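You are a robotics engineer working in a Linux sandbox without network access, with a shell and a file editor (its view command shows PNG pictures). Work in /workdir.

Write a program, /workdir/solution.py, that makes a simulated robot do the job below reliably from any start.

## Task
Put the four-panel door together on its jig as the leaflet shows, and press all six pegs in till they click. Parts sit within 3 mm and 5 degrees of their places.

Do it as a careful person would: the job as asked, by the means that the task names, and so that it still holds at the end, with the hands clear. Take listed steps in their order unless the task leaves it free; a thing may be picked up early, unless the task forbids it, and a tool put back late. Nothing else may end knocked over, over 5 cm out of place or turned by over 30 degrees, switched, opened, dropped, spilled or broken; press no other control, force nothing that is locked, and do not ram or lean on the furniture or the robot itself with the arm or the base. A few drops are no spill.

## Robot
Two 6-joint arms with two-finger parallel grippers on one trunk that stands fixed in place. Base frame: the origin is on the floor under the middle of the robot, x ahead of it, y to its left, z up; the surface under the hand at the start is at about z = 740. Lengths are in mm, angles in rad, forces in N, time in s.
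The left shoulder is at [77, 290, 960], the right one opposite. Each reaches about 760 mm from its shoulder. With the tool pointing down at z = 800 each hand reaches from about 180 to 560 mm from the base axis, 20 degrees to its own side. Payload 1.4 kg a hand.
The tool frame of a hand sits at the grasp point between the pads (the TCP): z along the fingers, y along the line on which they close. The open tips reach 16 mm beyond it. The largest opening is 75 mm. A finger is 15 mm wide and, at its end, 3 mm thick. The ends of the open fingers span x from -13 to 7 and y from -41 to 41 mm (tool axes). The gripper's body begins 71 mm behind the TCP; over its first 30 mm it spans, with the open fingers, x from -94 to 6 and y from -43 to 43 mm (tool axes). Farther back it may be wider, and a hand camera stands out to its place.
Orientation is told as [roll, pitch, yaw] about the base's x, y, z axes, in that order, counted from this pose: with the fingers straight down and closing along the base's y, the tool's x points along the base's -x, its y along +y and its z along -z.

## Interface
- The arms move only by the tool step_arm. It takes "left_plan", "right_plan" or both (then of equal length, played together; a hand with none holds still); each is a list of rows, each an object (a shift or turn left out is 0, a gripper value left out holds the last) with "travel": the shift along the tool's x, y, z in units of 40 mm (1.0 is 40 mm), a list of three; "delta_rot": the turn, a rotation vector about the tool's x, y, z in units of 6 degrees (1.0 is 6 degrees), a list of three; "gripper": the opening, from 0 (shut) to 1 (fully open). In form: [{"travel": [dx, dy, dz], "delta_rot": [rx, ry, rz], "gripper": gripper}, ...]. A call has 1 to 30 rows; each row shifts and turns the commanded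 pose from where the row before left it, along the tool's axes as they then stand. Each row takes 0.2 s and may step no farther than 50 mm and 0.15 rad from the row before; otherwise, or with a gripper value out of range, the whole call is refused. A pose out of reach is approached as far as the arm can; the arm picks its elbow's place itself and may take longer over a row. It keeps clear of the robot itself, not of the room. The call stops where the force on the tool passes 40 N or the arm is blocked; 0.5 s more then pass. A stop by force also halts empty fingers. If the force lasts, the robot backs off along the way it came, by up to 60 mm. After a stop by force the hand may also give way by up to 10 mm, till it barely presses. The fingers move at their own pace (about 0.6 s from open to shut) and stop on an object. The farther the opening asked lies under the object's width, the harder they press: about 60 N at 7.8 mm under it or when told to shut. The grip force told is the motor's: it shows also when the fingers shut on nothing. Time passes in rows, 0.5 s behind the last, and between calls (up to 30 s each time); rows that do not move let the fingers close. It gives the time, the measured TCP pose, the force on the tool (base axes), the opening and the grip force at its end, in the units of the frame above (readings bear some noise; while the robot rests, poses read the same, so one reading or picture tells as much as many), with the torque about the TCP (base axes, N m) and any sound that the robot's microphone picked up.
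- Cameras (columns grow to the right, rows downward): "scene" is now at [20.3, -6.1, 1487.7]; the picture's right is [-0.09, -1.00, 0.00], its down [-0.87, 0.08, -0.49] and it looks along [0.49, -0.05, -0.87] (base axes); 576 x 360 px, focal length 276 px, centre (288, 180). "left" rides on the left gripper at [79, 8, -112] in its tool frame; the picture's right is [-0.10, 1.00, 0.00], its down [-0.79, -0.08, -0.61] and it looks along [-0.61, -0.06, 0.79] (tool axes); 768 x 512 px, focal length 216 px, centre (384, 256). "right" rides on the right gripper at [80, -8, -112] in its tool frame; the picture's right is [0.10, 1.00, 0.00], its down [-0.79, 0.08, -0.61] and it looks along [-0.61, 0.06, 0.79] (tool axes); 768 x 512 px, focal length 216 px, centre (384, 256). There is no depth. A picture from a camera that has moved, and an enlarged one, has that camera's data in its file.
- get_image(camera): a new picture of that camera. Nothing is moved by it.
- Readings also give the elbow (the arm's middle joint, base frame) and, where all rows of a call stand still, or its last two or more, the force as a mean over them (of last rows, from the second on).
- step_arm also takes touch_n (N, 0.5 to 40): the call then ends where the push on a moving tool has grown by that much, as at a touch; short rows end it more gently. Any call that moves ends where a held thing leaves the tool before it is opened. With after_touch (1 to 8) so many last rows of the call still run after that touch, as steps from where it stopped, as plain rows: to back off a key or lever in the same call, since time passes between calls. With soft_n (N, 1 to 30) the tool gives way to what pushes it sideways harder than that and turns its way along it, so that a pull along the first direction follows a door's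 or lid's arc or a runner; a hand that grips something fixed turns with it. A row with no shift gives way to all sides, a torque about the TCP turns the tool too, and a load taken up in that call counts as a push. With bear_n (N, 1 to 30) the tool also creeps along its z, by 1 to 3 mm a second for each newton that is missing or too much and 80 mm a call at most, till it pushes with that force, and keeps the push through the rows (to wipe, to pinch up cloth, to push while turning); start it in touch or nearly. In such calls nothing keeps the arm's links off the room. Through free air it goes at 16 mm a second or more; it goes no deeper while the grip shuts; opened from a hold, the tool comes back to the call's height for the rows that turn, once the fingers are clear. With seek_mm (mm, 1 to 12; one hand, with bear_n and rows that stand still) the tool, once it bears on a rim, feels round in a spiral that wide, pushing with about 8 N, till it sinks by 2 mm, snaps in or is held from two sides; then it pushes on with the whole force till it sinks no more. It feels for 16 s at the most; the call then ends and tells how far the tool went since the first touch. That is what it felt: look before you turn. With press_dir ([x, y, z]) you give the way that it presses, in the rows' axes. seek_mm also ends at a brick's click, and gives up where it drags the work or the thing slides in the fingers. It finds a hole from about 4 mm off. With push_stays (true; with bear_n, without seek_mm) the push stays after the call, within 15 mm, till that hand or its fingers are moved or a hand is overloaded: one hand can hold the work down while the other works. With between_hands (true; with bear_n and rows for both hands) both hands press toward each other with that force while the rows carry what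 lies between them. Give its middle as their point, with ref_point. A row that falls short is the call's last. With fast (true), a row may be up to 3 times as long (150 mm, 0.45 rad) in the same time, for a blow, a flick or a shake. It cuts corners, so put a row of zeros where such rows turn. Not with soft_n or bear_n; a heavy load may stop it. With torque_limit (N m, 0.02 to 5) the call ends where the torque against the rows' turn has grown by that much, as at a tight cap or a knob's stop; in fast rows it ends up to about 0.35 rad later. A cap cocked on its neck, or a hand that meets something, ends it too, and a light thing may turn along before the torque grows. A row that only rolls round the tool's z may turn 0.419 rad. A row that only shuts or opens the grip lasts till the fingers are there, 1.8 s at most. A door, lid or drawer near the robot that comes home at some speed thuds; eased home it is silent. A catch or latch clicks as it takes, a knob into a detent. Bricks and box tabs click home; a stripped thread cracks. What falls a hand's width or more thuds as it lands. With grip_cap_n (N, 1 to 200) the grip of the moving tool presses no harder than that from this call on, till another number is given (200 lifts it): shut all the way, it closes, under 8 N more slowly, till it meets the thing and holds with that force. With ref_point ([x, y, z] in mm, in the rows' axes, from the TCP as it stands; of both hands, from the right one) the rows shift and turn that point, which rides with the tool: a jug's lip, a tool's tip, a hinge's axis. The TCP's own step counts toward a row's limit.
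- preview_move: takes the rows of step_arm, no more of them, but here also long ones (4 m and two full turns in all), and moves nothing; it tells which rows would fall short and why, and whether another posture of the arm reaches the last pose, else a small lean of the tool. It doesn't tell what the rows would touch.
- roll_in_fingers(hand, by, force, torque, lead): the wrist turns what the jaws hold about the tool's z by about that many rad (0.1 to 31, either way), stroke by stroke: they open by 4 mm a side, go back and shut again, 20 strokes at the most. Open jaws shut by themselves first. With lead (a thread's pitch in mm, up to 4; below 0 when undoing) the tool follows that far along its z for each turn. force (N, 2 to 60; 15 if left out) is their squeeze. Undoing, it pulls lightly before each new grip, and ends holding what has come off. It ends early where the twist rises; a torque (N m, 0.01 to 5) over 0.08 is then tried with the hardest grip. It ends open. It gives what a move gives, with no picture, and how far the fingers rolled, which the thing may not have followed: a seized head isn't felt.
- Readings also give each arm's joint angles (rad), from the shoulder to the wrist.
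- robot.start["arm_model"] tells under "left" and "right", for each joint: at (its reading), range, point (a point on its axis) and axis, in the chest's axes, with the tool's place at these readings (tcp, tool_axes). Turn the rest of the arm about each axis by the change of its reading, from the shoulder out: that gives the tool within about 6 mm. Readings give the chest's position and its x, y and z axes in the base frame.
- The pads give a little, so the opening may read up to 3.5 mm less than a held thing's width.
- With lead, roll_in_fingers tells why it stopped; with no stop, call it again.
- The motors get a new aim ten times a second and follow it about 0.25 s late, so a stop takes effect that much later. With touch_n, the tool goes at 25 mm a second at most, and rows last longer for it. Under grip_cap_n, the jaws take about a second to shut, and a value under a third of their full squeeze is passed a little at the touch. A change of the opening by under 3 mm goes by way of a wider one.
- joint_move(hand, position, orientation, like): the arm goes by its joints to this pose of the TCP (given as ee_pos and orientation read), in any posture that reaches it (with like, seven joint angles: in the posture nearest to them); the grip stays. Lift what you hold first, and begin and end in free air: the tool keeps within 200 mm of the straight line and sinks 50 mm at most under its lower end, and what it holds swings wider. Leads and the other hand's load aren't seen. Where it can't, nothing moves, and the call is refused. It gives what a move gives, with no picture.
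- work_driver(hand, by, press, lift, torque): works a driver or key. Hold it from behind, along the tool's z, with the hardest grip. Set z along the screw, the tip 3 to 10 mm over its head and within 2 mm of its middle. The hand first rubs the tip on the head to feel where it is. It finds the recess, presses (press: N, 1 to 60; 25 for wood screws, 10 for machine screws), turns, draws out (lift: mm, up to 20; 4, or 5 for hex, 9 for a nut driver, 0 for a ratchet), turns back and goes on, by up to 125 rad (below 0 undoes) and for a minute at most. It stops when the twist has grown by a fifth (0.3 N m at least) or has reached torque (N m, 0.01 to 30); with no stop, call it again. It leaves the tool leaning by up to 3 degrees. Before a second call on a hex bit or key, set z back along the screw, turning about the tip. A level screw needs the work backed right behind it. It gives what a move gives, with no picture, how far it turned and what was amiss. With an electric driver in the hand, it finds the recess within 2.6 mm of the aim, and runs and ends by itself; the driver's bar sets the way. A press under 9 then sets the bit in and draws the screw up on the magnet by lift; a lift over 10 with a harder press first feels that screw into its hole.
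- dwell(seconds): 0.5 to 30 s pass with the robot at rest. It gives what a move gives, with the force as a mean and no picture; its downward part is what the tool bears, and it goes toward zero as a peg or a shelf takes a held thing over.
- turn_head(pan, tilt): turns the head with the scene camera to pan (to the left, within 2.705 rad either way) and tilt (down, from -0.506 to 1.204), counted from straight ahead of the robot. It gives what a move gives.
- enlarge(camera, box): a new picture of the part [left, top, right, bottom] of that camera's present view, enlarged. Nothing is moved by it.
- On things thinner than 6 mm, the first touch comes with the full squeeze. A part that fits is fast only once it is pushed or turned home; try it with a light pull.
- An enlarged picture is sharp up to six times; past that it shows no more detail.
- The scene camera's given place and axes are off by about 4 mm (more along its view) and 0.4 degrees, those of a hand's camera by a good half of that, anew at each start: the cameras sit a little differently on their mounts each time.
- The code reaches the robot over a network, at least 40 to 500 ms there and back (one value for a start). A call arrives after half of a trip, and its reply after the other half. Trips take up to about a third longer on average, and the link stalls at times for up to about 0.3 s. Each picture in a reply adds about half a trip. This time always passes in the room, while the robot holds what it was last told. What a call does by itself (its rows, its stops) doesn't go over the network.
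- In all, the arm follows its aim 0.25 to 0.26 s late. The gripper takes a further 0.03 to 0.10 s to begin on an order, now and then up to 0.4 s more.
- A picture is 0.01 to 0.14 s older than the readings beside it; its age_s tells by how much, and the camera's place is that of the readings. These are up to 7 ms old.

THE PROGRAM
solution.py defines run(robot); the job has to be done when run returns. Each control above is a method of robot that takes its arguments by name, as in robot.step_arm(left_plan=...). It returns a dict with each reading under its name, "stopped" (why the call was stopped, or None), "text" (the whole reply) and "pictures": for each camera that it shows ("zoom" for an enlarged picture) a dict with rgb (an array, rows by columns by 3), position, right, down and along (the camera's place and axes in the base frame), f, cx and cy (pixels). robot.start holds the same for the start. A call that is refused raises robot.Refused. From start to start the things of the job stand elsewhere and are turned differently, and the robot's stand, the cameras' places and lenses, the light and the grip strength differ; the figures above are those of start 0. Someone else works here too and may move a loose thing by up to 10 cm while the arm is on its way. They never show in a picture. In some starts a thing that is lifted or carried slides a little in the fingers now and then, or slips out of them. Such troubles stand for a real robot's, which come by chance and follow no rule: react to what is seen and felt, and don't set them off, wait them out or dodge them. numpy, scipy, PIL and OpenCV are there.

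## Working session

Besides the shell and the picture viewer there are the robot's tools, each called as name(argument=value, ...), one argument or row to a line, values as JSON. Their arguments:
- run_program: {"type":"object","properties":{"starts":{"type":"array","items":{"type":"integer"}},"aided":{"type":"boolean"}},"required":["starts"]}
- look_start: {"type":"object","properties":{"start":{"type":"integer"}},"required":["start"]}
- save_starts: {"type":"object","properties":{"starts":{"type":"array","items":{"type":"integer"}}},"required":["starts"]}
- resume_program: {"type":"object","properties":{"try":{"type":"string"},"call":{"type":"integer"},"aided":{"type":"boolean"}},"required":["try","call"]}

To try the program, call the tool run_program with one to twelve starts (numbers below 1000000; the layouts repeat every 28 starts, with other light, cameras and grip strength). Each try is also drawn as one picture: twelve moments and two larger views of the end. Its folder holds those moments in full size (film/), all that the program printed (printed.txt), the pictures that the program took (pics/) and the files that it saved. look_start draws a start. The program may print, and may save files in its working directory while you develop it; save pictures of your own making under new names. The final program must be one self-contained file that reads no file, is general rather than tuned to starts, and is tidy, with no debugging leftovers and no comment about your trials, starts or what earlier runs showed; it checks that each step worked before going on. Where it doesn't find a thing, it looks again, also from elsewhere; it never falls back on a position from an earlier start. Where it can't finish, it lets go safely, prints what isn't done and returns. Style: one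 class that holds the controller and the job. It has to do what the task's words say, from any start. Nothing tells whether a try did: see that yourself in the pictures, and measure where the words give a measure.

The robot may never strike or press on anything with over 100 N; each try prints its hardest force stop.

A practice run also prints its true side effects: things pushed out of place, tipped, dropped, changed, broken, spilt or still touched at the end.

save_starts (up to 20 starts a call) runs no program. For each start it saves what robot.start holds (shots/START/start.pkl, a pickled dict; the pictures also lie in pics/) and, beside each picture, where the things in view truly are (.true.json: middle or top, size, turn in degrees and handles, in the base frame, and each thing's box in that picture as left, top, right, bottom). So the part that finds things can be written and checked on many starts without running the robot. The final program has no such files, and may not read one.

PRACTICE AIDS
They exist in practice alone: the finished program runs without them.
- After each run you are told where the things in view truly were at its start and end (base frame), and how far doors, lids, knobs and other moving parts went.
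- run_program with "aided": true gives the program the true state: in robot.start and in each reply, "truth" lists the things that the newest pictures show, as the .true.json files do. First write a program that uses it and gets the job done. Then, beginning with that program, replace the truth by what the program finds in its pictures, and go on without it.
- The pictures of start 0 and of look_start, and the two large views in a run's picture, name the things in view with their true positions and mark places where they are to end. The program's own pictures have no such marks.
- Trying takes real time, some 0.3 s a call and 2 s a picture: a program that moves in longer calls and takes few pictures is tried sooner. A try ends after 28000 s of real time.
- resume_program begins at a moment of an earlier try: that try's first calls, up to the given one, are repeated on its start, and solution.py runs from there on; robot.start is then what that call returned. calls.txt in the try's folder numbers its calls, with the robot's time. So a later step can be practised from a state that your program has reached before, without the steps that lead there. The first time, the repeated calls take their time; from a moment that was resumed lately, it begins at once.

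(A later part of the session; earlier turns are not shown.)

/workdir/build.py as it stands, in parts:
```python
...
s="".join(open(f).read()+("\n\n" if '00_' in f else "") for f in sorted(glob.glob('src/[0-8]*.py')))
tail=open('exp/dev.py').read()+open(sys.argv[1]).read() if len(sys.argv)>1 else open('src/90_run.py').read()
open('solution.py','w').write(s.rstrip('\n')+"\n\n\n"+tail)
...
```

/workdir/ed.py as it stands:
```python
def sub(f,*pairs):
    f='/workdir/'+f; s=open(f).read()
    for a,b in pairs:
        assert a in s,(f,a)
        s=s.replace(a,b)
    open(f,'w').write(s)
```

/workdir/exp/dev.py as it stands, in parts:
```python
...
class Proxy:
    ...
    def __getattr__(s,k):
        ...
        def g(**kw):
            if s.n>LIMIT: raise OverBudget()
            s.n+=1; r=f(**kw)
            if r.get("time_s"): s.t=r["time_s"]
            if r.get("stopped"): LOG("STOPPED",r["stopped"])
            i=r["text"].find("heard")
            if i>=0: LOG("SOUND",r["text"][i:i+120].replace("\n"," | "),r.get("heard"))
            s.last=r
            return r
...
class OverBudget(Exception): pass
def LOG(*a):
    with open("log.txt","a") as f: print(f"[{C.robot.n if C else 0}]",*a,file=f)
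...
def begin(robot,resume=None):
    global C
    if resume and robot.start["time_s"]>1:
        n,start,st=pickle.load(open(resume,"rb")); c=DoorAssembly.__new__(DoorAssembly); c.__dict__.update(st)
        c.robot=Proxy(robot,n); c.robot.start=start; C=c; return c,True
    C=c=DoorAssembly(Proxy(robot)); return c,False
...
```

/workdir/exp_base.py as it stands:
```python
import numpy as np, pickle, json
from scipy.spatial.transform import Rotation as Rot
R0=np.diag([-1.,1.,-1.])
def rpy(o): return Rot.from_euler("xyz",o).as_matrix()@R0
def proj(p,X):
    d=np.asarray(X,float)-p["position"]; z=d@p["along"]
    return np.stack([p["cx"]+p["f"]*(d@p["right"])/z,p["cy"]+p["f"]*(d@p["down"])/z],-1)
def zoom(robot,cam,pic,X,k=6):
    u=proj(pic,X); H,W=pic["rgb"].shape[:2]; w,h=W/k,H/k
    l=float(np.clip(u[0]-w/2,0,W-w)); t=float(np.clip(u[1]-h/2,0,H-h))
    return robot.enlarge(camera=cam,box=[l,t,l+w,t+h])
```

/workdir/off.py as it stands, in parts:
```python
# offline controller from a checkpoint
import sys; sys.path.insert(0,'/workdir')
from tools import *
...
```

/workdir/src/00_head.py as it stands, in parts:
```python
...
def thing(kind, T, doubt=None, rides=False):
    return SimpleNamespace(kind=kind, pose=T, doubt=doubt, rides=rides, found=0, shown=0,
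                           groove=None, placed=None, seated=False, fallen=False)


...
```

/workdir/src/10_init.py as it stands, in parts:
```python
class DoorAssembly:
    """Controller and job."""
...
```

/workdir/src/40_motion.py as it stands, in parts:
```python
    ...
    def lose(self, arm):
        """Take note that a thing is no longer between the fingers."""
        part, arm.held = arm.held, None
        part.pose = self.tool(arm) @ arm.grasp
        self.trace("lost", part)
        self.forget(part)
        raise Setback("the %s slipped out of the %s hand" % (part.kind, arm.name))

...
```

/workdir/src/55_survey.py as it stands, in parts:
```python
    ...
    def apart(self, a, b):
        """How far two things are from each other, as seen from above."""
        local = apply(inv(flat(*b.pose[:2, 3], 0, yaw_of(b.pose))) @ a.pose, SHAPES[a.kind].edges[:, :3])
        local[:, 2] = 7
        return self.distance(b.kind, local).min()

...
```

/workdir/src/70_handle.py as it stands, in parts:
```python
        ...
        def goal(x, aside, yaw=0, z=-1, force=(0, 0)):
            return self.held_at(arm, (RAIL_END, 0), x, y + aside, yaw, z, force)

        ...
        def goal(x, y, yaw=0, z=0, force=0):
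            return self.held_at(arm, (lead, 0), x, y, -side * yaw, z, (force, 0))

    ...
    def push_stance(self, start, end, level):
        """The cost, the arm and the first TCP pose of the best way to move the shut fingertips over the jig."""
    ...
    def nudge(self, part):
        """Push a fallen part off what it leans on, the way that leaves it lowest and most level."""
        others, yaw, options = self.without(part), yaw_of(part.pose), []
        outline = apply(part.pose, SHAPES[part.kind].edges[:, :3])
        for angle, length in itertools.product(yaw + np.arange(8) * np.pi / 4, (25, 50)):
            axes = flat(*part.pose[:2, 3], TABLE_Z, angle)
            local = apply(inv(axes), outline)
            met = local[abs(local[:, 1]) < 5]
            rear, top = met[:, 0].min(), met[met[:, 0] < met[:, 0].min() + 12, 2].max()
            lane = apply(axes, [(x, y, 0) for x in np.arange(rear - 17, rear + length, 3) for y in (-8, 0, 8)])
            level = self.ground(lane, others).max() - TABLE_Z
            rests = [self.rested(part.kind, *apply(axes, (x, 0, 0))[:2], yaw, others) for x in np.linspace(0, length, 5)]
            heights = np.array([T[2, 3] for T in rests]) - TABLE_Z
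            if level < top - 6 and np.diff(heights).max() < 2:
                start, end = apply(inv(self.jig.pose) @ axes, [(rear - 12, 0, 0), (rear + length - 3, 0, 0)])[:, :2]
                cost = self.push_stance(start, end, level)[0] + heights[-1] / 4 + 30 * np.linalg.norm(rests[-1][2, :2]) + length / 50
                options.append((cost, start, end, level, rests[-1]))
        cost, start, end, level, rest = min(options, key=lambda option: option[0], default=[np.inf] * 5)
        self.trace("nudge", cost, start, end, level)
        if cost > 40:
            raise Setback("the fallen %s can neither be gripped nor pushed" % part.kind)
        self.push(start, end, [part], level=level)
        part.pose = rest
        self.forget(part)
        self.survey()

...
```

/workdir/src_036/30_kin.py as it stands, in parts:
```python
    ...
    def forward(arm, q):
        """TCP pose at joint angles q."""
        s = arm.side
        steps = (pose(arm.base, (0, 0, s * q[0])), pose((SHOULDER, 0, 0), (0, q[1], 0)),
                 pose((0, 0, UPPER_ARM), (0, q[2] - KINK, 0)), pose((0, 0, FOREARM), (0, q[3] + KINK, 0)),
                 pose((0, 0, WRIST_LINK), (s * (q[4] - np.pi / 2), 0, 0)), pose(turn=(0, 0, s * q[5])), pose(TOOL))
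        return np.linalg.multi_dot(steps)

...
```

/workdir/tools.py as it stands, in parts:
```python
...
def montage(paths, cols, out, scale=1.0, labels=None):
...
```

```bash
cd /workdir; cat > /tmp/e.py <<'EOF'
import sys; sys.path.insert(0,'/workdir')
from ed import sub
sub('src/70_handle.py',
('''                cost = self.push_stance(start, end, level)[0] + heights[-1] / 4 + 30 * np.linalg.norm(rests[-1][2, :2]) + length / 50
''','''                cost = self.push_stance(start, end, level)[0] + heights[-1] / 4 + 30 * np.linalg.norm(rests[-1][2, :2])
                cost += length * (1 + 2 * np.cos(angle)) / 50
'''),
('if cost > 40:','if cost > 55:'))
sub('exp/dev.py',
('''            s.n+=1; r=f(**kw)
''','''            if s.open_at and k=="step_arm":
                for plan in ("left_plan","right_plan"):
                    if plan in kw: kw[plan][max(len(kw[plan])-2,0)]["gripper"]=s.open_at
                s.open_at=None
            s.n+=1; r=f(**kw)
'''),
('s.t=0\n','s.t=0; s.open_at=None\n'),
('''            i=r["text"].find("heard")''','''            if "short" in r["text"] or "reach" in r["text"]: LOG("TEXT",r["text"][:200].replace("\\n"," | "))
            i=r["text"].find("heard")'''))
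EOF
python3 /tmp/e.py; cat > exp/e33.py <<'EOF'
# full run up to the pegs, with parts dropped on purpose during carries
RESUME=None; DUMP=False; LIMIT=800
RNG=np.random.default_rng(int(os.getcwd().split("start")[-1].split("_")[0])); DROPS=[0]
_travel=DoorAssembly.travel; _follow=DoorAssembly.follow
def travel(self,arm,goal,grip=None):
    self.drop=bool(arm.held) and arm.held.kind!="peg" and grip is None and DROPS[0]<5 and self.apart(thing(arm.held.kind,goal@arm.grasp),self.jig)<0 and RNG.random()<.45
    return _travel(self,arm,goal,grip)
def follow(self,arm,path,free=True,**o):
    if getattr(self,"drop",False):
        self.drop=False; DROPS[0]+=1
        near=[k for k,q in enumerate(path) if k>4 and min(self.apart(thing(arm.held.kind,self.forward(arm,q)@arm.grasp),t) for t in self.things if t is not arm.held)<0]
        k=int(RNG.choice(near or [len(path)-1]))
        if k>26: _follow(self,arm,path[:k-10],free=False); path=path[k-10:]; k=10
        self.robot.open_at=min((arm.width+14)/75,1); LOG("DROP",k,len(path))
        _follow(self,arm,path[:k+1],free=False); self.lose(arm)
    return _follow(self,arm,path,free,**o)
DoorAssembly.travel=travel; DoorAssembly.follow=follow
def square(self,within): raise OverBudget()
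DoorAssembly.square=square
def run(robot):
    c,res=begin(robot,RESUME)
    try: c.run()
    except OverBudget: print("END",c.robot.n)
EOF
python3 build.py exp/e33.py && echo built
```

```text
built
```

run_program(
  starts=[146,148,150,152,162,164],
)

```text
start 146: the program ran to its end; ended at 2256 s after 801 calls; force stops 0; side effects: none; picture: runs/037_start146/film.png
truly, at the start (base frame, mm): end rail middle [505.0, 265.0, 749.0], turned -89.0 degrees; lock rail middle [524.0, 438.0, 749.0], turned -134.0 degrees; end rail middle [476.0, 336.0, 749.0], turned 88.0 degrees; short muntin middle [311.0, -164.0, 749.0], turned 117.0 degrees; raised panel middle [384.0, -324.0, 749.0], turned -21.0 degrees; raised panel middle [501.0, -329.0, 749.0], turned -10.0 degrees; short muntin middle [505.0, -263.0, 749.0], turned -180.0 degrees; raised panel middle [436.0, -475.0, 749.0], turned 48.0 degrees; raised panel middle [562.0, -454.0, 749.0], turned -143.0 degrees; loose door stile middle [432.0, 208.0, 749.0], turned -180.0 degrees; walnut peg middle [406.0, -194.0, 761.0], turned -90.0 degrees; walnut peg middle [442.0, -194.0, 761.0], turned -90.0 degrees; walnut peg middle [478.0, -194.0, 761.0], turned -90.0 degrees; walnut peg middle [514.0, -194.0, 761.0], turned -90.0 degrees; walnut peg middle [550.0, -194.0, 761.0], turned -90.0 degrees; walnut peg middle [586.0, -194.0, 761.0], turned -90.0 degrees
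truly, at the end (base frame, mm): end rail middle [500.0, 113.0, 758.0], turned -90.0 degrees; lock rail middle [500.0, 1.0, 758.0], turned 90.0 degrees; end rail middle [500.0, -113.0, 758.0], turned 90.0 degrees; short muntin middle [501.0, 57.0, 758.0], turned 90.0 degrees; raised panel middle [534.0, -57.0, 758.0], turned 90.0 degrees; raised panel middle [394.0, -171.0, 760.0], turned 0.0 degrees; short muntin middle [501.0, -57.0, 758.0], turned -90.0 degrees; raised panel middle [534.0, 56.0, 758.0], turned 90.0 degrees; raised panel middle [469.0, -56.0, 758.0], turned -90.0 degrees; loose door stile middle [432.0, 208.0, 749.0], turned -180.0 degrees; walnut peg middle [406.0, -196.0, 761.0], turned -105.0 degrees; walnut peg middle [442.0, -194.0, 761.0], turned -104.0 degrees; walnut peg middle [477.0, -194.0, 761.0], turned -76.0 degrees; walnut peg middle [514.0, -194.0, 761.0], turned -90.0 degrees; walnut peg middle [550.0, -194.0, 761.0], turned -90.0 degrees; walnut peg middle [586.0, -194.0, 761.0], turned -90.0 degrees
Setback: the rail slipped out of the left hand
Setback: the rail slipped out of the left hand
Setback: the rail isn't where it was
Setback: the rail slipped out of the left hand
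Setback: the panel slipped out of the right hand
Setback: the panel slipped out of the right hand
Setback: the jig can't be cleared
Setback: no fitting panel can be found and gripped
Setback: no fitting panel can be found and gripped
Setback: no fitting panel can be found and gripped
Setback: no fitting panel can be found and gripped
Setback: no fitting panel can be found and gripped
Setback: no fitting panel can be found and gripped
Setback: no fitting panel can be found and gripped
Setback: no fitting panel can be found and gripped
END 801

start 148: the program ran to its end; ended at 1049 s after 495 calls; force stops 0; side effects: none; picture: runs/037_start148/film.png
truly, at the start (base frame, mm): end rail middle [499.0, 371.0, 749.0], turned -87.0 degrees; lock rail middle [332.0, 586.0, 749.0], turned 135.0 degrees; end rail middle [449.0, 455.0, 749.0], turned -84.0 degrees; short muntin middle [598.0, -324.0, 749.0], turned 37.0 degrees; raised panel middle [216.0, -12.0, 749.0], turned 62.0 degrees; raised panel middle [601.0, -239.0, 749.0], turned -178.0 degrees; short muntin middle [466.0, -177.0, 749.0], turned 170.0 degrees; raised panel middle [324.0, -264.0, 749.0], turned -97.0 degrees; raised panel middle [465.0, -387.0, 749.0], turned -138.0 degrees; loose door stile middle [482.0, 302.0, 749.0], turned 180.0 degrees; walnut peg middle [406.0, -94.0, 761.0], turned -90.0 degrees; walnut peg middle [442.0, -94.0, 761.0], turned -90.0 degrees; walnut peg middle [478.0, -94.0, 761.0], turned -90.0 degrees; walnut peg middle [514.0, -94.0, 761.0], turned -90.0 degrees; walnut peg middle [550.0, -94.0, 761.0], turned -90.0 degrees; walnut peg middle [586.0, -94.0, 761.0], turned -90.0 degrees
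truly, at the end (base frame, mm): end rail middle [500.0, 211.0, 758.0], turned -89.0 degrees; lock rail middle [500.0, 99.0, 758.0], turned 91.0 degrees; end rail middle [500.0, -13.0, 758.0], turned 91.0 degrees; short muntin middle [501.0, 42.0, 758.0], turned 90.0 degrees; raised panel middle [469.0, 154.0, 758.0], turned 90.0 degrees; raised panel middle [468.0, 42.0, 758.0], turned -89.0 degrees; short muntin middle [501.0, 154.0, 758.0], turned -90.0 degrees; raised panel middle [534.0, 155.0, 758.0], turned -90.0 degrees; raised panel middle [534.0, 43.0, 758.0], turned -90.0 degrees; loose door stile middle [428.0, 98.0, 758.0], turned -90.0 degrees; walnut peg middle [406.0, -94.0, 761.0], turned -90.0 degrees; walnut peg middle [442.0, -94.0, 761.0], turned -90.0 degrees; walnut peg middle [478.0, -94.0, 761.0], turned -90.0 degrees; walnut peg middle [514.0, -94.0, 761.0], turned -90.0 degrees; walnut peg middle [550.0, -94.0, 761.0], turned -90.0 degrees; walnut peg middle [586.0, -94.0, 761.0], turned -90.0 degrees
Setback: the panel slipped out of the right hand
Setback: the muntin slipped out of the right hand
Setback: the panel slipped out of the right hand
Setback: the stile slipped out of the left hand
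Setback: the stile slipped out of the left hand
END 495

start 150: the program ran to its end; ended at 1407 s after 642 calls; force stops 0; side effects: none; picture: runs/037_start150/film.png
truly, at the start (base frame, mm): end rail middle [563.0, 532.0, 749.0], turned 14.0 degrees; lock rail middle [441.0, 553.0, 749.0], turned -19.0 degrees; end rail middle [483.0, 382.0, 749.0], turned -105.0 degrees; short muntin middle [362.0, -404.0, 749.0], turned -166.0 degrees; raised panel middle [311.0, -303.0, 749.0], turned -103.0 degrees; raised panel middle [609.0, -272.0, 749.0], turned -19.0 degrees; short muntin middle [602.0, -190.0, 749.0], turned -172.0 degrees; raised panel middle [322.0, -71.0, 749.0], turned -108.0 degrees; raised panel middle [476.0, -263.0, 749.0], turned -27.0 degrees; loose door stile middle [455.0, 255.0, 749.0], turned -175.0 degrees; walnut peg middle [406.0, -144.0, 761.0], turned -90.0 degrees; walnut peg middle [442.0, -144.0, 761.0], turned -90.0 degrees; walnut peg middle [478.0, -144.0, 761.0], turned -90.0 degrees; walnut peg middle [514.0, -144.0, 761.0], turned -90.0 degrees; walnut peg middle [550.0, -144.0, 761.0], turned -90.0 degrees; door jig middle [497.0, 50.0, 756.0], turned -90.0 degrees
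truly, at the end (base frame, mm): end rail middle [500.0, -64.0, 758.0], turned 91.0 degrees; lock rail middle [500.0, 48.0, 758.0], turned -89.0 degrees; end rail middle [500.0, 160.0, 758.0], turned -89.0 degrees; short muntin middle [501.0, -8.0, 758.0], turned -90.0 degrees; raised panel middle [534.0, -7.0, 758.0], turned 90.0 degrees; raised panel middle [469.0, -9.0, 758.0], turned 90.0 degrees; short muntin middle [500.0, 104.0, 758.0], turned -89.0 degrees; raised panel middle [467.0, 103.0, 758.0], turned -89.0 degrees; raised panel middle [532.0, 105.0, 758.0], turned 91.0 degrees; loose door stile middle [428.0, 47.0, 758.0], turned -90.0 degrees; walnut peg middle [406.0, -144.0, 761.0], turned -90.0 degrees; walnut peg middle [442.0, -144.0, 761.0], turned -90.0 degrees; walnut peg middle [476.0, -146.0, 761.0], turned -74.0 degrees; walnut peg middle [516.0, -146.0, 762.0], turned -75.0 degrees; walnut peg middle [550.0, -144.0, 761.0], turned -90.0 degrees; walnut peg middle [586.0, -144.0, 761.0], turned -90.0 degrees
truly, parts that move: right pull-out support slides from 0 (shut) to 260 (open) mm: 0 at the start, 0 to 0 on the way, 0 at the end
Setback: the rail slipped out of the left hand
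Setback: the rail slipped out of the left hand
Setback: the panel slipped out of the left hand
Setback: the panel slipped out of the left hand
Setback: the panel slipped out of the right hand
END 642

start 152: the program ran to its end; ended at 1243 s after 562 calls; force stops 0; side effects: none; picture: runs/037_start152/film.png
truly, at the start (base frame, mm): end rail middle [492.0, 270.0, 749.0], turned -92.0 degrees; lock rail middle [502.0, 482.0, 749.0], turned 94.0 degrees; end rail middle [491.0, 355.0, 749.0], turned -90.0 degrees; short muntin middle [243.0, -201.0, 749.0], turned 41.0 degrees; raised panel middle [438.0, -296.0, 749.0], turned -59.0 degrees; raised panel middle [595.0, -308.0, 749.0], turned -145.0 degrees; short muntin middle [321.0, -362.0, 749.0], turned -145.0 degrees; raised panel middle [445.0, -398.0, 749.0], turned 5.0 degrees; raised panel middle [589.0, -473.0, 749.0], turned -27.0 degrees; loose door stile middle [496.0, 210.0, 749.0], turned 180.0 degrees; walnut peg middle [406.0, -194.0, 761.0], turned -90.0 degrees; walnut peg middle [442.0, -194.0, 761.0], turned -90.0 degrees; walnut peg middle [478.0, -194.0, 761.0], turned -90.0 degrees; walnut peg middle [514.0, -194.0, 761.0], turned -90.0 degrees; walnut peg middle [550.0, -194.0, 761.0], turned -90.0 degrees; walnut peg middle [586.0, -194.0, 761.0], turned -90.0 degrees
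truly, at the end (base frame, mm): end rail middle [500.0, 111.0, 758.0], turned -89.0 degrees; lock rail middle [500.0, -2.0, 758.0], turned 91.0 degrees; end rail middle [500.0, -114.0, 758.0], turned 91.0 degrees; short muntin middle [501.0, 54.0, 758.0], turned 90.0 degrees; raised panel middle [533.0, 55.0, 758.0], turned -90.0 degrees; raised panel middle [469.0, -58.0, 758.0], turned -90.0 degrees; short muntin middle [501.0, -58.0, 758.0], turned -90.0 degrees; raised panel middle [534.0, -57.0, 758.0], turned 90.0 degrees; raised panel middle [468.0, 53.0, 758.0], turned 91.0 degrees; loose door stile middle [428.0, -2.0, 758.0], turned -90.0 degrees; walnut peg middle [406.0, -194.0, 761.0], turned -90.0 degrees; walnut peg middle [442.0, -194.0, 761.0], turned -90.0 degrees; walnut peg middle [478.0, -194.0, 761.0], turned -90.0 degrees; walnut peg middle [514.0, -194.0, 761.0], turned -90.0 degrees; walnut peg middle [550.0, -194.0, 761.0], turned -90.0 degrees; walnut peg middle [586.0, -194.0, 761.0], turned -90.0 degrees
Setback: the rail isn't where it was
Setback: the rail slipped out of the left hand
Setback: the rail slipped out of the left hand
Setback: the panel slipped out of the right hand
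Setback: the stile slipped out of the left hand
END 562

start 162: the program ran to its end; ended at 1136 s after 577 calls; force stops 0; side effects: none; picture: runs/037_start162/film.png
truly, at the start (base frame, mm): end rail middle [535.0, 273.0, 749.0], turned 88.0 degrees; lock rail middle [502.0, 481.0, 749.0], turned 62.0 degrees; end rail middle [444.0, 364.0, 749.0], turned -86.0 degrees; short muntin middle [295.0, -58.0, 749.0], turned -30.0 degrees; raised panel middle [326.0, -279.0, 749.0], turned 10.0 degrees; raised panel middle [581.0, -527.0, 749.0], turned 102.0 degrees; short muntin middle [591.0, -282.0, 749.0], turned -67.0 degrees; raised panel middle [444.0, -329.0, 749.0], turned 156.0 degrees; raised panel middle [569.0, -401.0, 749.0], turned -2.0 degrees; loose door stile middle [476.0, 204.0, 749.0], turned -174.0 degrees; walnut peg middle [406.0, -194.0, 761.0], turned -90.0 degrees; walnut peg middle [442.0, -194.0, 761.0], turned -90.0 degrees; walnut peg middle [478.0, -194.0, 761.0], turned -90.0 degrees; walnut peg middle [514.0, -194.0, 761.0], turned -90.0 degrees; walnut peg middle [550.0, -194.0, 761.0], turned -90.0 degrees; walnut peg middle [586.0, -194.0, 761.0], turned -90.0 degrees
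truly, at the end (base frame, mm): end rail middle [500.0, -113.0, 758.0], turned 90.0 degrees; lock rail middle [500.0, -1.0, 758.0], turned 90.0 degrees; end rail middle [500.0, 111.0, 758.0], turned -90.0 degrees; short muntin middle [501.0, -57.0, 758.0], turned -91.0 degrees; raised panel middle [532.0, 55.0, 758.0], turned 90.0 degrees; raised panel middle [467.0, 55.0, 758.0], turned -90.0 degrees; short muntin middle [499.0, 56.0, 758.0], turned 90.0 degrees; raised panel middle [468.0, -57.0, 758.0], turned -90.0 degrees; raised panel middle [533.0, -57.0, 758.0], turned 89.0 degrees; loose door stile middle [428.0, -1.0, 758.0], turned -90.0 degrees; walnut peg middle [406.0, -194.0, 761.0], turned -90.0 degrees; walnut peg middle [442.0, -194.0, 761.0], turned -96.0 degrees; walnut peg middle [478.0, -194.0, 761.0], turned -81.0 degrees; walnut peg middle [514.0, -194.0, 761.0], turned -90.0 degrees; walnut peg middle [550.0, -194.0, 761.0], turned -90.0 degrees; walnut peg middle [586.0, -194.0, 761.0], turned -90.0 degrees
Setback: the rail slipped out of the left hand
Setback: the rail slipped out of the left hand
Setback: the panel slipped out of the right hand
Setback: the panel slipped out of the right hand
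Setback: the panel slipped out of the right hand
Setback: the panel slipped out of the right hand
Setback: the panel slipped out of the right hand
Setback: the stile slipped out of the left hand
END 577

start 164: the program ran to its end; ended at 2252 s after 581 calls; force stops 0; side effects: none; picture: runs/037_start164/film.png
truly, at the start (base frame, mm): end rail middle [514.0, 267.0, 749.0], turned -89.0 degrees; lock rail middle [571.0, 459.0, 749.0], turned 157.0 degrees; end rail middle [570.0, 321.0, 749.0], turned -93.0 degrees; short muntin middle [436.0, -319.0, 749.0], turned 146.0 degrees; raised panel middle [332.0, -284.0, 749.0], turned -1.0 degrees; raised panel middle [562.0, -293.0, 749.0], turned 6.0 degrees; short muntin middle [424.0, -505.0, 749.0], turned -161.0 degrees; raised panel middle [322.0, -405.0, 749.0], turned 126.0 degrees; raised panel middle [562.0, -382.0, 749.0], turned 170.0 degrees; loose door stile middle [505.0, 199.0, 749.0], turned 179.0 degrees; walnut peg middle [406.0, -194.0, 761.0], turned -90.0 degrees; walnut peg middle [442.0, -194.0, 761.0], turned -90.0 degrees; walnut peg middle [478.0, -194.0, 761.0], turned -90.0 degrees; walnut peg middle [514.0, -194.0, 761.0], turned -90.0 degrees; walnut peg middle [550.0, -194.0, 761.0], turned -90.0 degrees; walnut peg middle [586.0, -194.0, 761.0], turned -90.0 degrees
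truly, at the end (base frame, mm): end rail middle [500.0, 113.0, 758.0], turned -91.0 degrees; lock rail middle [588.0, 245.0, 767.0], turned 89.0 degrees; end rail middle [500.0, -113.0, 758.0], turned 91.0 degrees; short muntin middle [436.0, -319.0, 749.0], turned 146.0 degrees; raised panel middle [332.0, -284.0, 749.0], turned -1.0 degrees; raised panel middle [562.0, -293.0, 749.0], turned 6.0 degrees; short muntin middle [424.0, -505.0, 749.0], turned -161.0 degrees; raised panel middle [322.0, -405.0, 749.0], turned 126.0 degrees; raised panel middle [562.0, -382.0, 749.0], turned 170.0 degrees; loose door stile middle [505.0, 199.0, 749.0], turned 179.0 degrees; walnut peg middle [406.0, -194.0, 761.0], turned -90.0 degrees; walnut peg middle [442.0, -194.0, 761.0], turned -90.0 degrees; walnut peg middle [478.0, -194.0, 761.0], turned -90.0 degrees; walnut peg middle [514.0, -194.0, 761.0], turned -90.0 degrees
Setback: the rail slipped out of the left hand
Setback: the rail slipped out of the left hand
Setback: the rail slipped out of the left hand
Setback: the rail slipped out of the left hand
Setback: the rail slipped out of the right hand
Setback: the rail slipped out of the right hand
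Setback: no fitting rail can be found and gripped
Setback: the rail isn't where it was
Setback: the rail isn't where it was
Setback: the rail isn't where it was
Setback: the rail isn't where it was
Setback: the rail isn't where it was
Setback: the rail isn't where it was
Setback: no fitting rail can be found and gripped
Setback: the rail isn't where it was
Setback: the rail isn't where it was
Stopped: the rail isn't where it was. Not in place: rail, panel, panel, muntin, muntin, panel, panel, stile, peg, peg, peg, peg, peg, peg.
```

```bash
cd /workdir; for s in 146 148 150 152 162 164; do echo == $s; grep 'DROP\|] lost\|searched\|clearing\|nudge\|SETBACK\|withdrawn\|MOVED\|TEXT\|STOPPED' runs/037_start$s/log.txt | grep -v 'slipped' | cut -c1-170 | uniq -f1 | head -42; done
```

```text
== 146
[68] DROP 14 15
[69] lost ra(-99.6 105.1 36.4 | 0.1 -0.2 8.1)
[81] searched ra(-99.4 107.2 8.0 | 0.0 0.0 8.3) ra(-99.3 107.3 8.2 | 0.4 -1.0 8.2) 163 (165, 166)
[81] clearing ra(-99.3 107.3 8.2 | 0.4 -1.0 8.2)
[89] withdrawn ra(-101.5 106.5 9.5 | -0.7 -0.3 8.1) None
[110] DROP 16 24
[111] lost ra(-62.4 78.0 84.9 | 1.8 5.2 -2.0)
[123] searched ra(-47.9 135.6 8.0 | 0.0 0.0 0.6) ra(-45.0 133.4 17.6 | -0.5 -11.2 -1.9) 117 (131, 145)
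[123] clearing ra(-45.0 133.4 17.6 | -0.5 -11.2 -1.9)
[133] withdrawn ra(-100.5 134.9 18.8 | -0.0 -10.5 -1.7) None
[143] SETBACK the rail isn't where it was
[154] clearing ra(-211.6 75.2 0.0 | 0.0 0.0 90.0)
[205] DROP 18 21
[206] lost ra(-100.1 -10.0 54.9 | -0.3 -0.3 7.9)
[218] searched ra(-98.9 -12.3 8.0 | 0.0 0.0 8.2) ra(-98.6 -12.3 8.1 | -0.3 -0.9 8.3) 124 (124, 126)
[218] clearing ra(-98.6 -12.3 8.1 | -0.3 -0.9 8.3)
[229] withdrawn ra(-100.8 -11.4 9.7 | -0.8 -0.1 7.9) None
[266] DROP 9 20
[267] lost pa(-155.5 -216.1 77.3 | -4.0 -0.0 -57.4)
[279] searched pa(-157.0 -241.6 0.0 | 0.0 0.0 93.5) pa(-158.4 -239.6 2.3 | -0.4 -14.9 101.4) 99 (99, 106)
[279] clearing pa(-158.4 -239.6 2.3 | -0.4 -14.9 101.4)
[279] nudge 2.2028153004621402 [-103.2 -228.5] [-161.1 -240.1] 0.0
[303] DROP 10 19
[304] lost pa(-108.1 -160.4 78.2 | -2.7 0.3 -36.1)
[316] searched pa(-108.1 -160.4 78.2 | -2.7 0.3 -36.1) None 20 None
[334] searched pa(-108.1 -160.4 78.2 | -2.7 0.3 -36.1) pa(-126.5 -175.0 16.1 | -0.1 -32.5 -104.2) 94 (98, 106)
[334] clearing pa(-126.5 -175.0 16.1 | -0.1 -32.5 -104.2)
[334] nudge 28.07352045029596 [-155.3 -126.7] [-125.1 -177.4] 15.19999999999709
[349] searched pa(-100.9 -218.0 21.2 | 14.8 33.1 -99.8) pa(-121.8 -178.4 14.3 | 1.9 -45.5 -91.4) 89 (76, 77)
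[349] clearing pa(-121.8 -178.4 14.3 | 1.9 -45.5 -91.4)
[349] nudge 8.006612280674583 [ -82.4 -139.9] [-106.7 -163.6] 8.0
[364] searched pa(-139.7 -195.9 15.2 | 0.0 -0.0 -90.6) pa(-133.9 -179.3 12.3 | 1.6 -40.9 -92.0) 74 (75, 84)
[364] clearing pa(-133.9 -179.3 12.3 | 1.6 -40.9 -92.0)
[364] nudge 7.435599129684678 [-133.  -139.3] [-133.8 -173.3] 8.0
[379] searched pa(-134.5 -204.3 15.2 | 0.0 -0.0 -91.4) pa(-137.9 -179.5 14.5 | 2.2 -44.8 -92.4) 82 (80, 96)
[379] clearing pa(-137.9 -179.5 14.5 | 2.2 -44.8 -92.4)
[379] nudge 7.432254394061541 [-136.8 -140.2] [-137.7 -174.2] 8.0
[394] searched pa(-138.5 -204.5 15.2 | 0.0 0.0 -91.5) pa(-139.4 -179.0 13.8 | 0.2 -44.7 -90.6) 79 (80, 80)
[394] clearing pa(-139.4 -179.0 13.8 | 0.2 -44.7 -90.6)
[394] nudge 7.450089042628723 [-139.  -139.7] [-139.4 -173.7] 8.0
[409] searched pa(-139.6 -204.0 15.2 | 0.0 0.0 -90.5) pa(-140.9 -177.9 11.3 | -0.0 -39.2 -89.2) 96 (77, 80)
[409] clearing pa(-140.9 -177.9 11.3 | -0.0 -39.2 -89.2)
== 148
[152] DROP 16 24
[153] lost pa(-134.8 -53.3 71.6 | -4.2 -0.3 -5.5)
[165] searched pa(-156.3 -121.5 8.0 | 0.0 0.0 36.8) pa(-155.9 -120.7 8.5 | 0.1 -7.0 38.1) 102 (102, 107)
[165] clearing pa(-155.9 -120.7 8.5 | 0.1 -7.0 38.1)
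[217] DROP 19 20
[219] lost mu(-151.0 -55.8 36.0 | 0.1 0.2 5.9)
[231] searched mu(-151.7 -57.4 8.0 | 0.0 0.0 4.0) mu(-150.9 -57.2 7.1 | 0.2 -1.8 4.2) 82 (77, 78)
[231] clearing mu(-150.9 -57.2 7.1 | 0.2 -1.8 4.2)
[242] withdrawn mu(-151.3 -57.9 8.4 | -0.6 -0.4 3.9) None
[311] STOPPED stopped in row 14 (right hand): the held thing left the tool; the commanded pose is now the measured one
[311] lost pa(-10.8 -223.9 89.1 | -1.2 -0.3 -54.8)
[395] STOPPED stopped in row 9 (left hand): the held thing left the tool; the commanded pose is now the measured one
[395] lost st(-114.2 192.5 84.3 | -3.0 -1.3 -74.4)
[434] DROP 11 18
[435] lost st(-170.9 49.2 84.0 | 0.4 -0.5 3.2)
[446] clearing st(-198.4 102.2 0.0 | 0.0 0.0 -1.1)
== 150
[27] clearing pa(-234.3 -120.9 0.0 | 0.0 0.0 162.2)
[56] DROP 13 18
[57] lost ra(-100.1 104.5 75.3 | 0.3 0.4 7.8)
[69] searched ra(-88.0 169.4 0.0 | 0.0 0.0 5.1) ra(-89.8 166.2 4.2 | -11.0 -0.3 5.4) 102 (99, 123)
[69] clearing ra(-89.8 166.2 4.2 | -11.0 -0.3 5.4)
[69] nudge 10.213057500076932 [ -1.5 174.4] [-60.2 168.9] 0.0
[84] searched ra(-136.8 170.1 0.0 | 0.0 0.0 4.8) ra(-138.6 165.7 3.7 | -14.0 0.5 4.6) 98 (95, 121)
[84] clearing ra(-138.6 165.7 3.7 | -14.0 0.5 4.6)
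[84] nudge 10.102524177598882 [-50.1 173. ] [-108.9  168.2] 0.0
[99] searched ra(-186.5 167.2 0.0 | 0.0 0.0 2.2) ra(-186.4 167.4 -0.0 | 1.1 -0.5 2.2) 115 (106, 120)
[99] clearing ra(-186.4 167.4 0.0 | 0.0 0.0 2.2)
[153] DROP 14 15
[154] lost ra(-100.1 105.9 34.5 | 0.4 0.1 8.1)
[166] searched ra(-100.1 106.6 8.0 | 0.0 0.0 8.3) ra(-99.6 106.8 7.3 | 0.2 -0.7 8.3) 111 (112, 113)
[166] clearing ra(-99.6 106.8 7.3 | 0.2 -0.7 8.3)
[177] withdrawn ra(-100.9 106.7 8.8 | 0.1 -0.4 8.5) None
[296] DROP 8 15
[297] lost pa(-197.7 21.2 76.3 | 0.5 -0.4 -4.0)
[308] clearing pa(-225.0 -9.8 0.0 | 0.0 0.0 177.2)
[332] DROP 10 15
[333] lost pa(-175.1 56.6 79.3 | -0.2 0.0 -6.0)
[345] searched pa(-197.4 20.1 0.0 | 0.0 0.0 176.2) pa(-197.4 20.3 0.7 | -1.9 3.4 176.4) 109 (106, 107)
[345] clearing pa(-197.4 20.3 0.0 | 0.0 0.0 176.4)
[377] clearing pa(-223.0 -191.6 0.0 | 0.0 0.0 8.7)
[517] DROP 9 17
[518] lost pa(-65.6 -143.5 75.5 | -4.1 0.3 -40.1)
[530] searched pa(-65.6 -143.5 75.5 | -4.1 0.3 -40.1) pa(-51.5 -166.6 22.7 | -16.0 26.4 -60.6) 86 (99, 105)
[530] clearing pa(-51.5 -166.6 22.7 | -16.0 26.4 -60.6)
== 152
[32] SETBACK the rail isn't where it was
[55] DROP 8 15
[56] lost ra(-82.1 159.6 78.3 | -0.2 0.6 4.9)
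[68] searched ra(-82.1 159.6 78.3 | -0.2 0.6 4.9) ra(-69.0 214.3 18.2 | 2.1 -1.4 1.4) 70 (79, 80)
[68] clearing ra(-69.0 214.3 18.2 | 2.1 -1.4 1.4)
[99] DROP 10 17
[100] lost ra(-62.3 148.4 85.8 | -0.2 -0.0 5.2)
[112] searched ra(-62.3 148.4 85.8 | -0.2 -0.0 5.2) ra(-32.9 202.6 17.7 | 0.3 -0.7 3.2) 49 (73, 73)
[112] clearing ra(-32.9 202.6 17.7 | 0.3 -0.7 3.2)
[261] DROP 13 21
[262] lost pa(-130.0 -55.5 78.6 | -6.3 1.2 -50.2)
[274] searched pa(-124.5 -82.1 8.0 | 0.0 0.0 126.2) pa(-124.0 -85.4 11.8 | -0.2 21.3 121.3) 95 (95, 106)
[274] clearing pa(-124.0 -85.4 11.8 | -0.2 21.3 121.3)
[274] nudge 4.695654415789718 [-77.7 -96.7] [-110.7  -88.6] 25.799999999999272
[289] searched pa(-130.3 -79.6 8.0 | 0.0 0.0 123.6) pa(-130.1 -80.8 9.2 | -1.2 6.8 122.4) 93 (97, 107)
[289] clearing pa(-130.1 -80.8 9.2 | -1.2 6.8 122.4)
[500] DROP 10 18
[501] lost st(-169.9 76.2 82.5 | 1.2 0.3 -12.7)
[513] searched st(-169.9 78.2 8.0 | 0.0 0.0 166.6) st(-171.4 76.1 11.8 | -4.1 3.5 168.4) 110 (138, 194)
[513] clearing st(-171.4 76.1 11.8 | 4.1 -3.5 -11.6)
== 162
[43] DROP 17 19
[44] lost ra(-99.4 104.7 37.4 | 0.1 0.0 8.0)
[56] searched ra(-97.6 103.9 8.0 | 0.0 0.0 8.1) ra(-97.2 104.1 7.1 | 0.3 0.4 8.1) 169 (164, 165)
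[56] clearing ra(-97.2 104.1 7.1 | 0.3 0.4 8.1)
[65] withdrawn ra(-100.6 104.6 9.0 | -0.0 -0.2 8.0) None
[133] DROP 10 21
[134] lost ra(-184.2 92.2 82.3 | -0.3 4.8 -41.3)
[146] searched ra(-203.1 87.9 0.0 | 0.0 0.0 120.9) ra(-203.3 87.9 3.8 | -7.9 1.3 120.4) 138 (140, 146)
[146] clearing ra(-203.3 87.9 3.8 | -7.9 1.3 120.4)
[195] DROP 8 21
[196] lost pa(-11.7 -260.2 88.5 | -1.0 -0.6 -58.8)
[208] searched pa(-3.6 -329.5 0.0 | 0.0 0.0 98.9) pa(-4.9 -328.4 0.5 | 1.3 -3.4 99.0) 93 (97, 106)
[217] STOPPED stopped in row 15 (right hand): the held thing left the tool; the commanded pose is now the measured one
[217] lost pa(-121.1 -228.5 80.3 | -3.6 -0.4 -67.5)
[237] STOPPED stopped in row 8 (right hand): the held thing left the tool; the commanded pose is now the measured one
[237] lost pa(-7.7 -317.7 85.1 | 0.2 -0.3 -76.8)
[249] searched pa(-6.3 -329.3 0.0 | 0.0 0.0 98.6) pa(-6.7 -328.4 -0.3 | 0.8 -2.7 98.7) 95 (92, 106)
[259] DROP 7 18
[260] lost pa(-125.2 -199.3 83.2 | -2.3 -0.4 -58.1)
[272] searched pa(-108.6 -240.7 0.0 | 0.0 0.0 81.1) pa(-108.6 -240.7 -0.1 | 1.3 0.3 80.9) 76 (75, 76)
[306] DROP 17 21
[307] lost pa(-169.7 60.6 68.2 | 0.2 -0.3 -6.2)
[319] searched pa(-156.0 35.8 8.0 | 0.0 0.0 169.0) pa(-156.0 35.8 7.7 | 0.4 -1.2 168.8) 98 (103, 108)
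[319] clearing pa(-156.0 35.8 7.7 | 0.4 -1.2 168.8)
[330] withdrawn pa(-165.5 37.0 8.7 | -0.9 1.0 168.2) None
[520] STOPPED stopped in row 10 (left hand): the held thing left the tool; the commanded pose is now the measured one
[520] lost st(-134.3 198.6 87.6 | -2.1 0.4 -64.7)
== 164
[43] DROP 6 17
[44] lost ra(-3.0 256.2 84.1 | -0.2 0.0 0.0)
[70] DROP 12 23
[71] lost ra(7.8 174.9 84.6 | -0.5 -0.3 33.2)
[83] searched ra(7.8 174.9 84.6 | -0.5 -0.3 33.2) None 20 None
[116] DROP 14 15
[117] STOPPED stopped in row 8 (left hand): the held thing left the tool; the commanded pose is now the measured one
[117] lost ra(-49.7 224.6 85.4 | -0.3 -0.2 2.4)
[129] searched ra(7.8 174.9 84.6 | -0.5 -0.3 33.2) None 20 None
[130] searched ra(-49.7 224.6 85.4 | -0.3 -0.2 2.4) None 20 None
[139] searched ra(7.8 174.9 84.6 | -0.5 -0.3 33.2) None 20 None
[140] searched ra(-49.7 224.6 85.4 | -0.3 -0.2 2.4) None 20 None
[149] searched ra(7.8 174.9 84.6 | -0.5 -0.3 33.2) None 20 None
[150] searched ra(-49.7 224.6 85.4 | -0.3 -0.2 2.4) None 20 None
[166] STOPPED stopped in row 8 (left hand): the held thing left the tool; the commanded pose is now the measured one
[166] lost ra(-41.8 251.3 81.6 | -0.2 -0.3 7.4)
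[178] searched ra(7.8 174.9 84.6 | -0.5 -0.3 33.2) None 20 None
[179] searched ra(-49.7 224.6 85.4 | -0.3 -0.2 2.4) None 20 None
[180] searched ra(-41.8 251.3 81.6 | -0.2 -0.3 7.4) None 20 None
[189] searched ra(7.8 174.9 84.6 | -0.5 -0.3 33.2) None 20 None
[190] searched ra(-49.7 224.6 85.4 | -0.3 -0.2 2.4) None 20 None
[191] searched ra(-41.8 251.3 81.6 | -0.2 -0.3 7.4) None 20 None
[200] searched ra(7.8 174.9 84.6 | -0.5 -0.3 33.2) None 20 None
[201] searched ra(-49.7 224.6 85.4 | -0.3 -0.2 2.4) None 20 None
[202] searched ra(-41.8 251.3 81.6 | -0.2 -0.3 7.4) None 20 None
[257] DROP 6 15
[258] lost ra(-188.3 -42.8 70.9 | 0.4 2.4 59.5)
[270] searched ra(7.8 174.9 84.6 | -0.5 -0.3 33.2) None 20 None
[271] searched ra(-49.7 224.6 85.4 | -0.3 -0.2 2.4) None 20 None
[272] searched ra(-41.8 251.3 81.6 | -0.2 -0.3 7.4) None 20 None
[273] searched ra(-188.3 -42.8 70.9 | 0.4 2.4 59.5) None 20 None
[282] searched ra(7.8 174.9 84.6 | -0.5 -0.3 33.2) None 20 None
[283] searched ra(-49.7 224.6 85.4 | -0.3 -0.2 2.4) None 20 None
[284] searched ra(-41.8 251.3 81.6 | -0.2 -0.3 7.4) None 20 None
[285] searched ra(-188.3 -42.8 70.9 | 0.4 2.4 59.5) None 20 None
[294] searched ra(7.8 174.9 84.6 | -0.5 -0.3 33.2) None 20 None
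[295] searched ra(-49.7 224.6 85.4 | -0.3 -0.2 2.4) None 20 None
[296] searched ra(-41.8 251.3 81.6 | -0.2 -0.3 7.4) None 20 None
[297] searched ra(-188.3 -42.8 70.9 | 0.4 2.4 59.5) None 20 None
[297] clearing ra(-205.9 -33.4 0.0 | 0.0 0.0 78.6)
[331] DROP 13 15
[332] lost ra(-98.4 -120.6 39.2 | -0.0 -0.0 7.7)
```

```bash
cd /workdir; ls runs/037_start164 | grep '^m0' | tr '\n' ' '; python3 -c "
from tools import *
import glob
m=sorted(glob.glob('runs/037_start164/m0*.jpg')); n=sorted(glob.glob('runs/037_start146/m0*.jpg'))
ims=[cv2.resize(cv2.imread(f)[30:270,100:500],None,fx=2,fy=2,interpolation=cv2.INTER_CUBIC) for f in (m[1],m[2],m[-1],n[-1])]
montage(ims,2,'/tmp/a.png')"
```

```text
m0018.jpg m0055.jpg m0082.jpg m0091.jpg m0100.jpg m0128.jpg m0138.jpg m0148.jpg m0177.jpg m0188.jpg m0199.jpg m0269.jpg m0281.jpg m0293.jpg m0343.jpg m0356.jpg m0369.jpg m0430.jpg m0448.jpg m0457.jpg m0471.jpg m0485.jpg m0499.jpg m0513.jpg m0527.jpg m0536.jpg m0545.jpg m0554.jpg m0563.jpg m0577.jpg 
```

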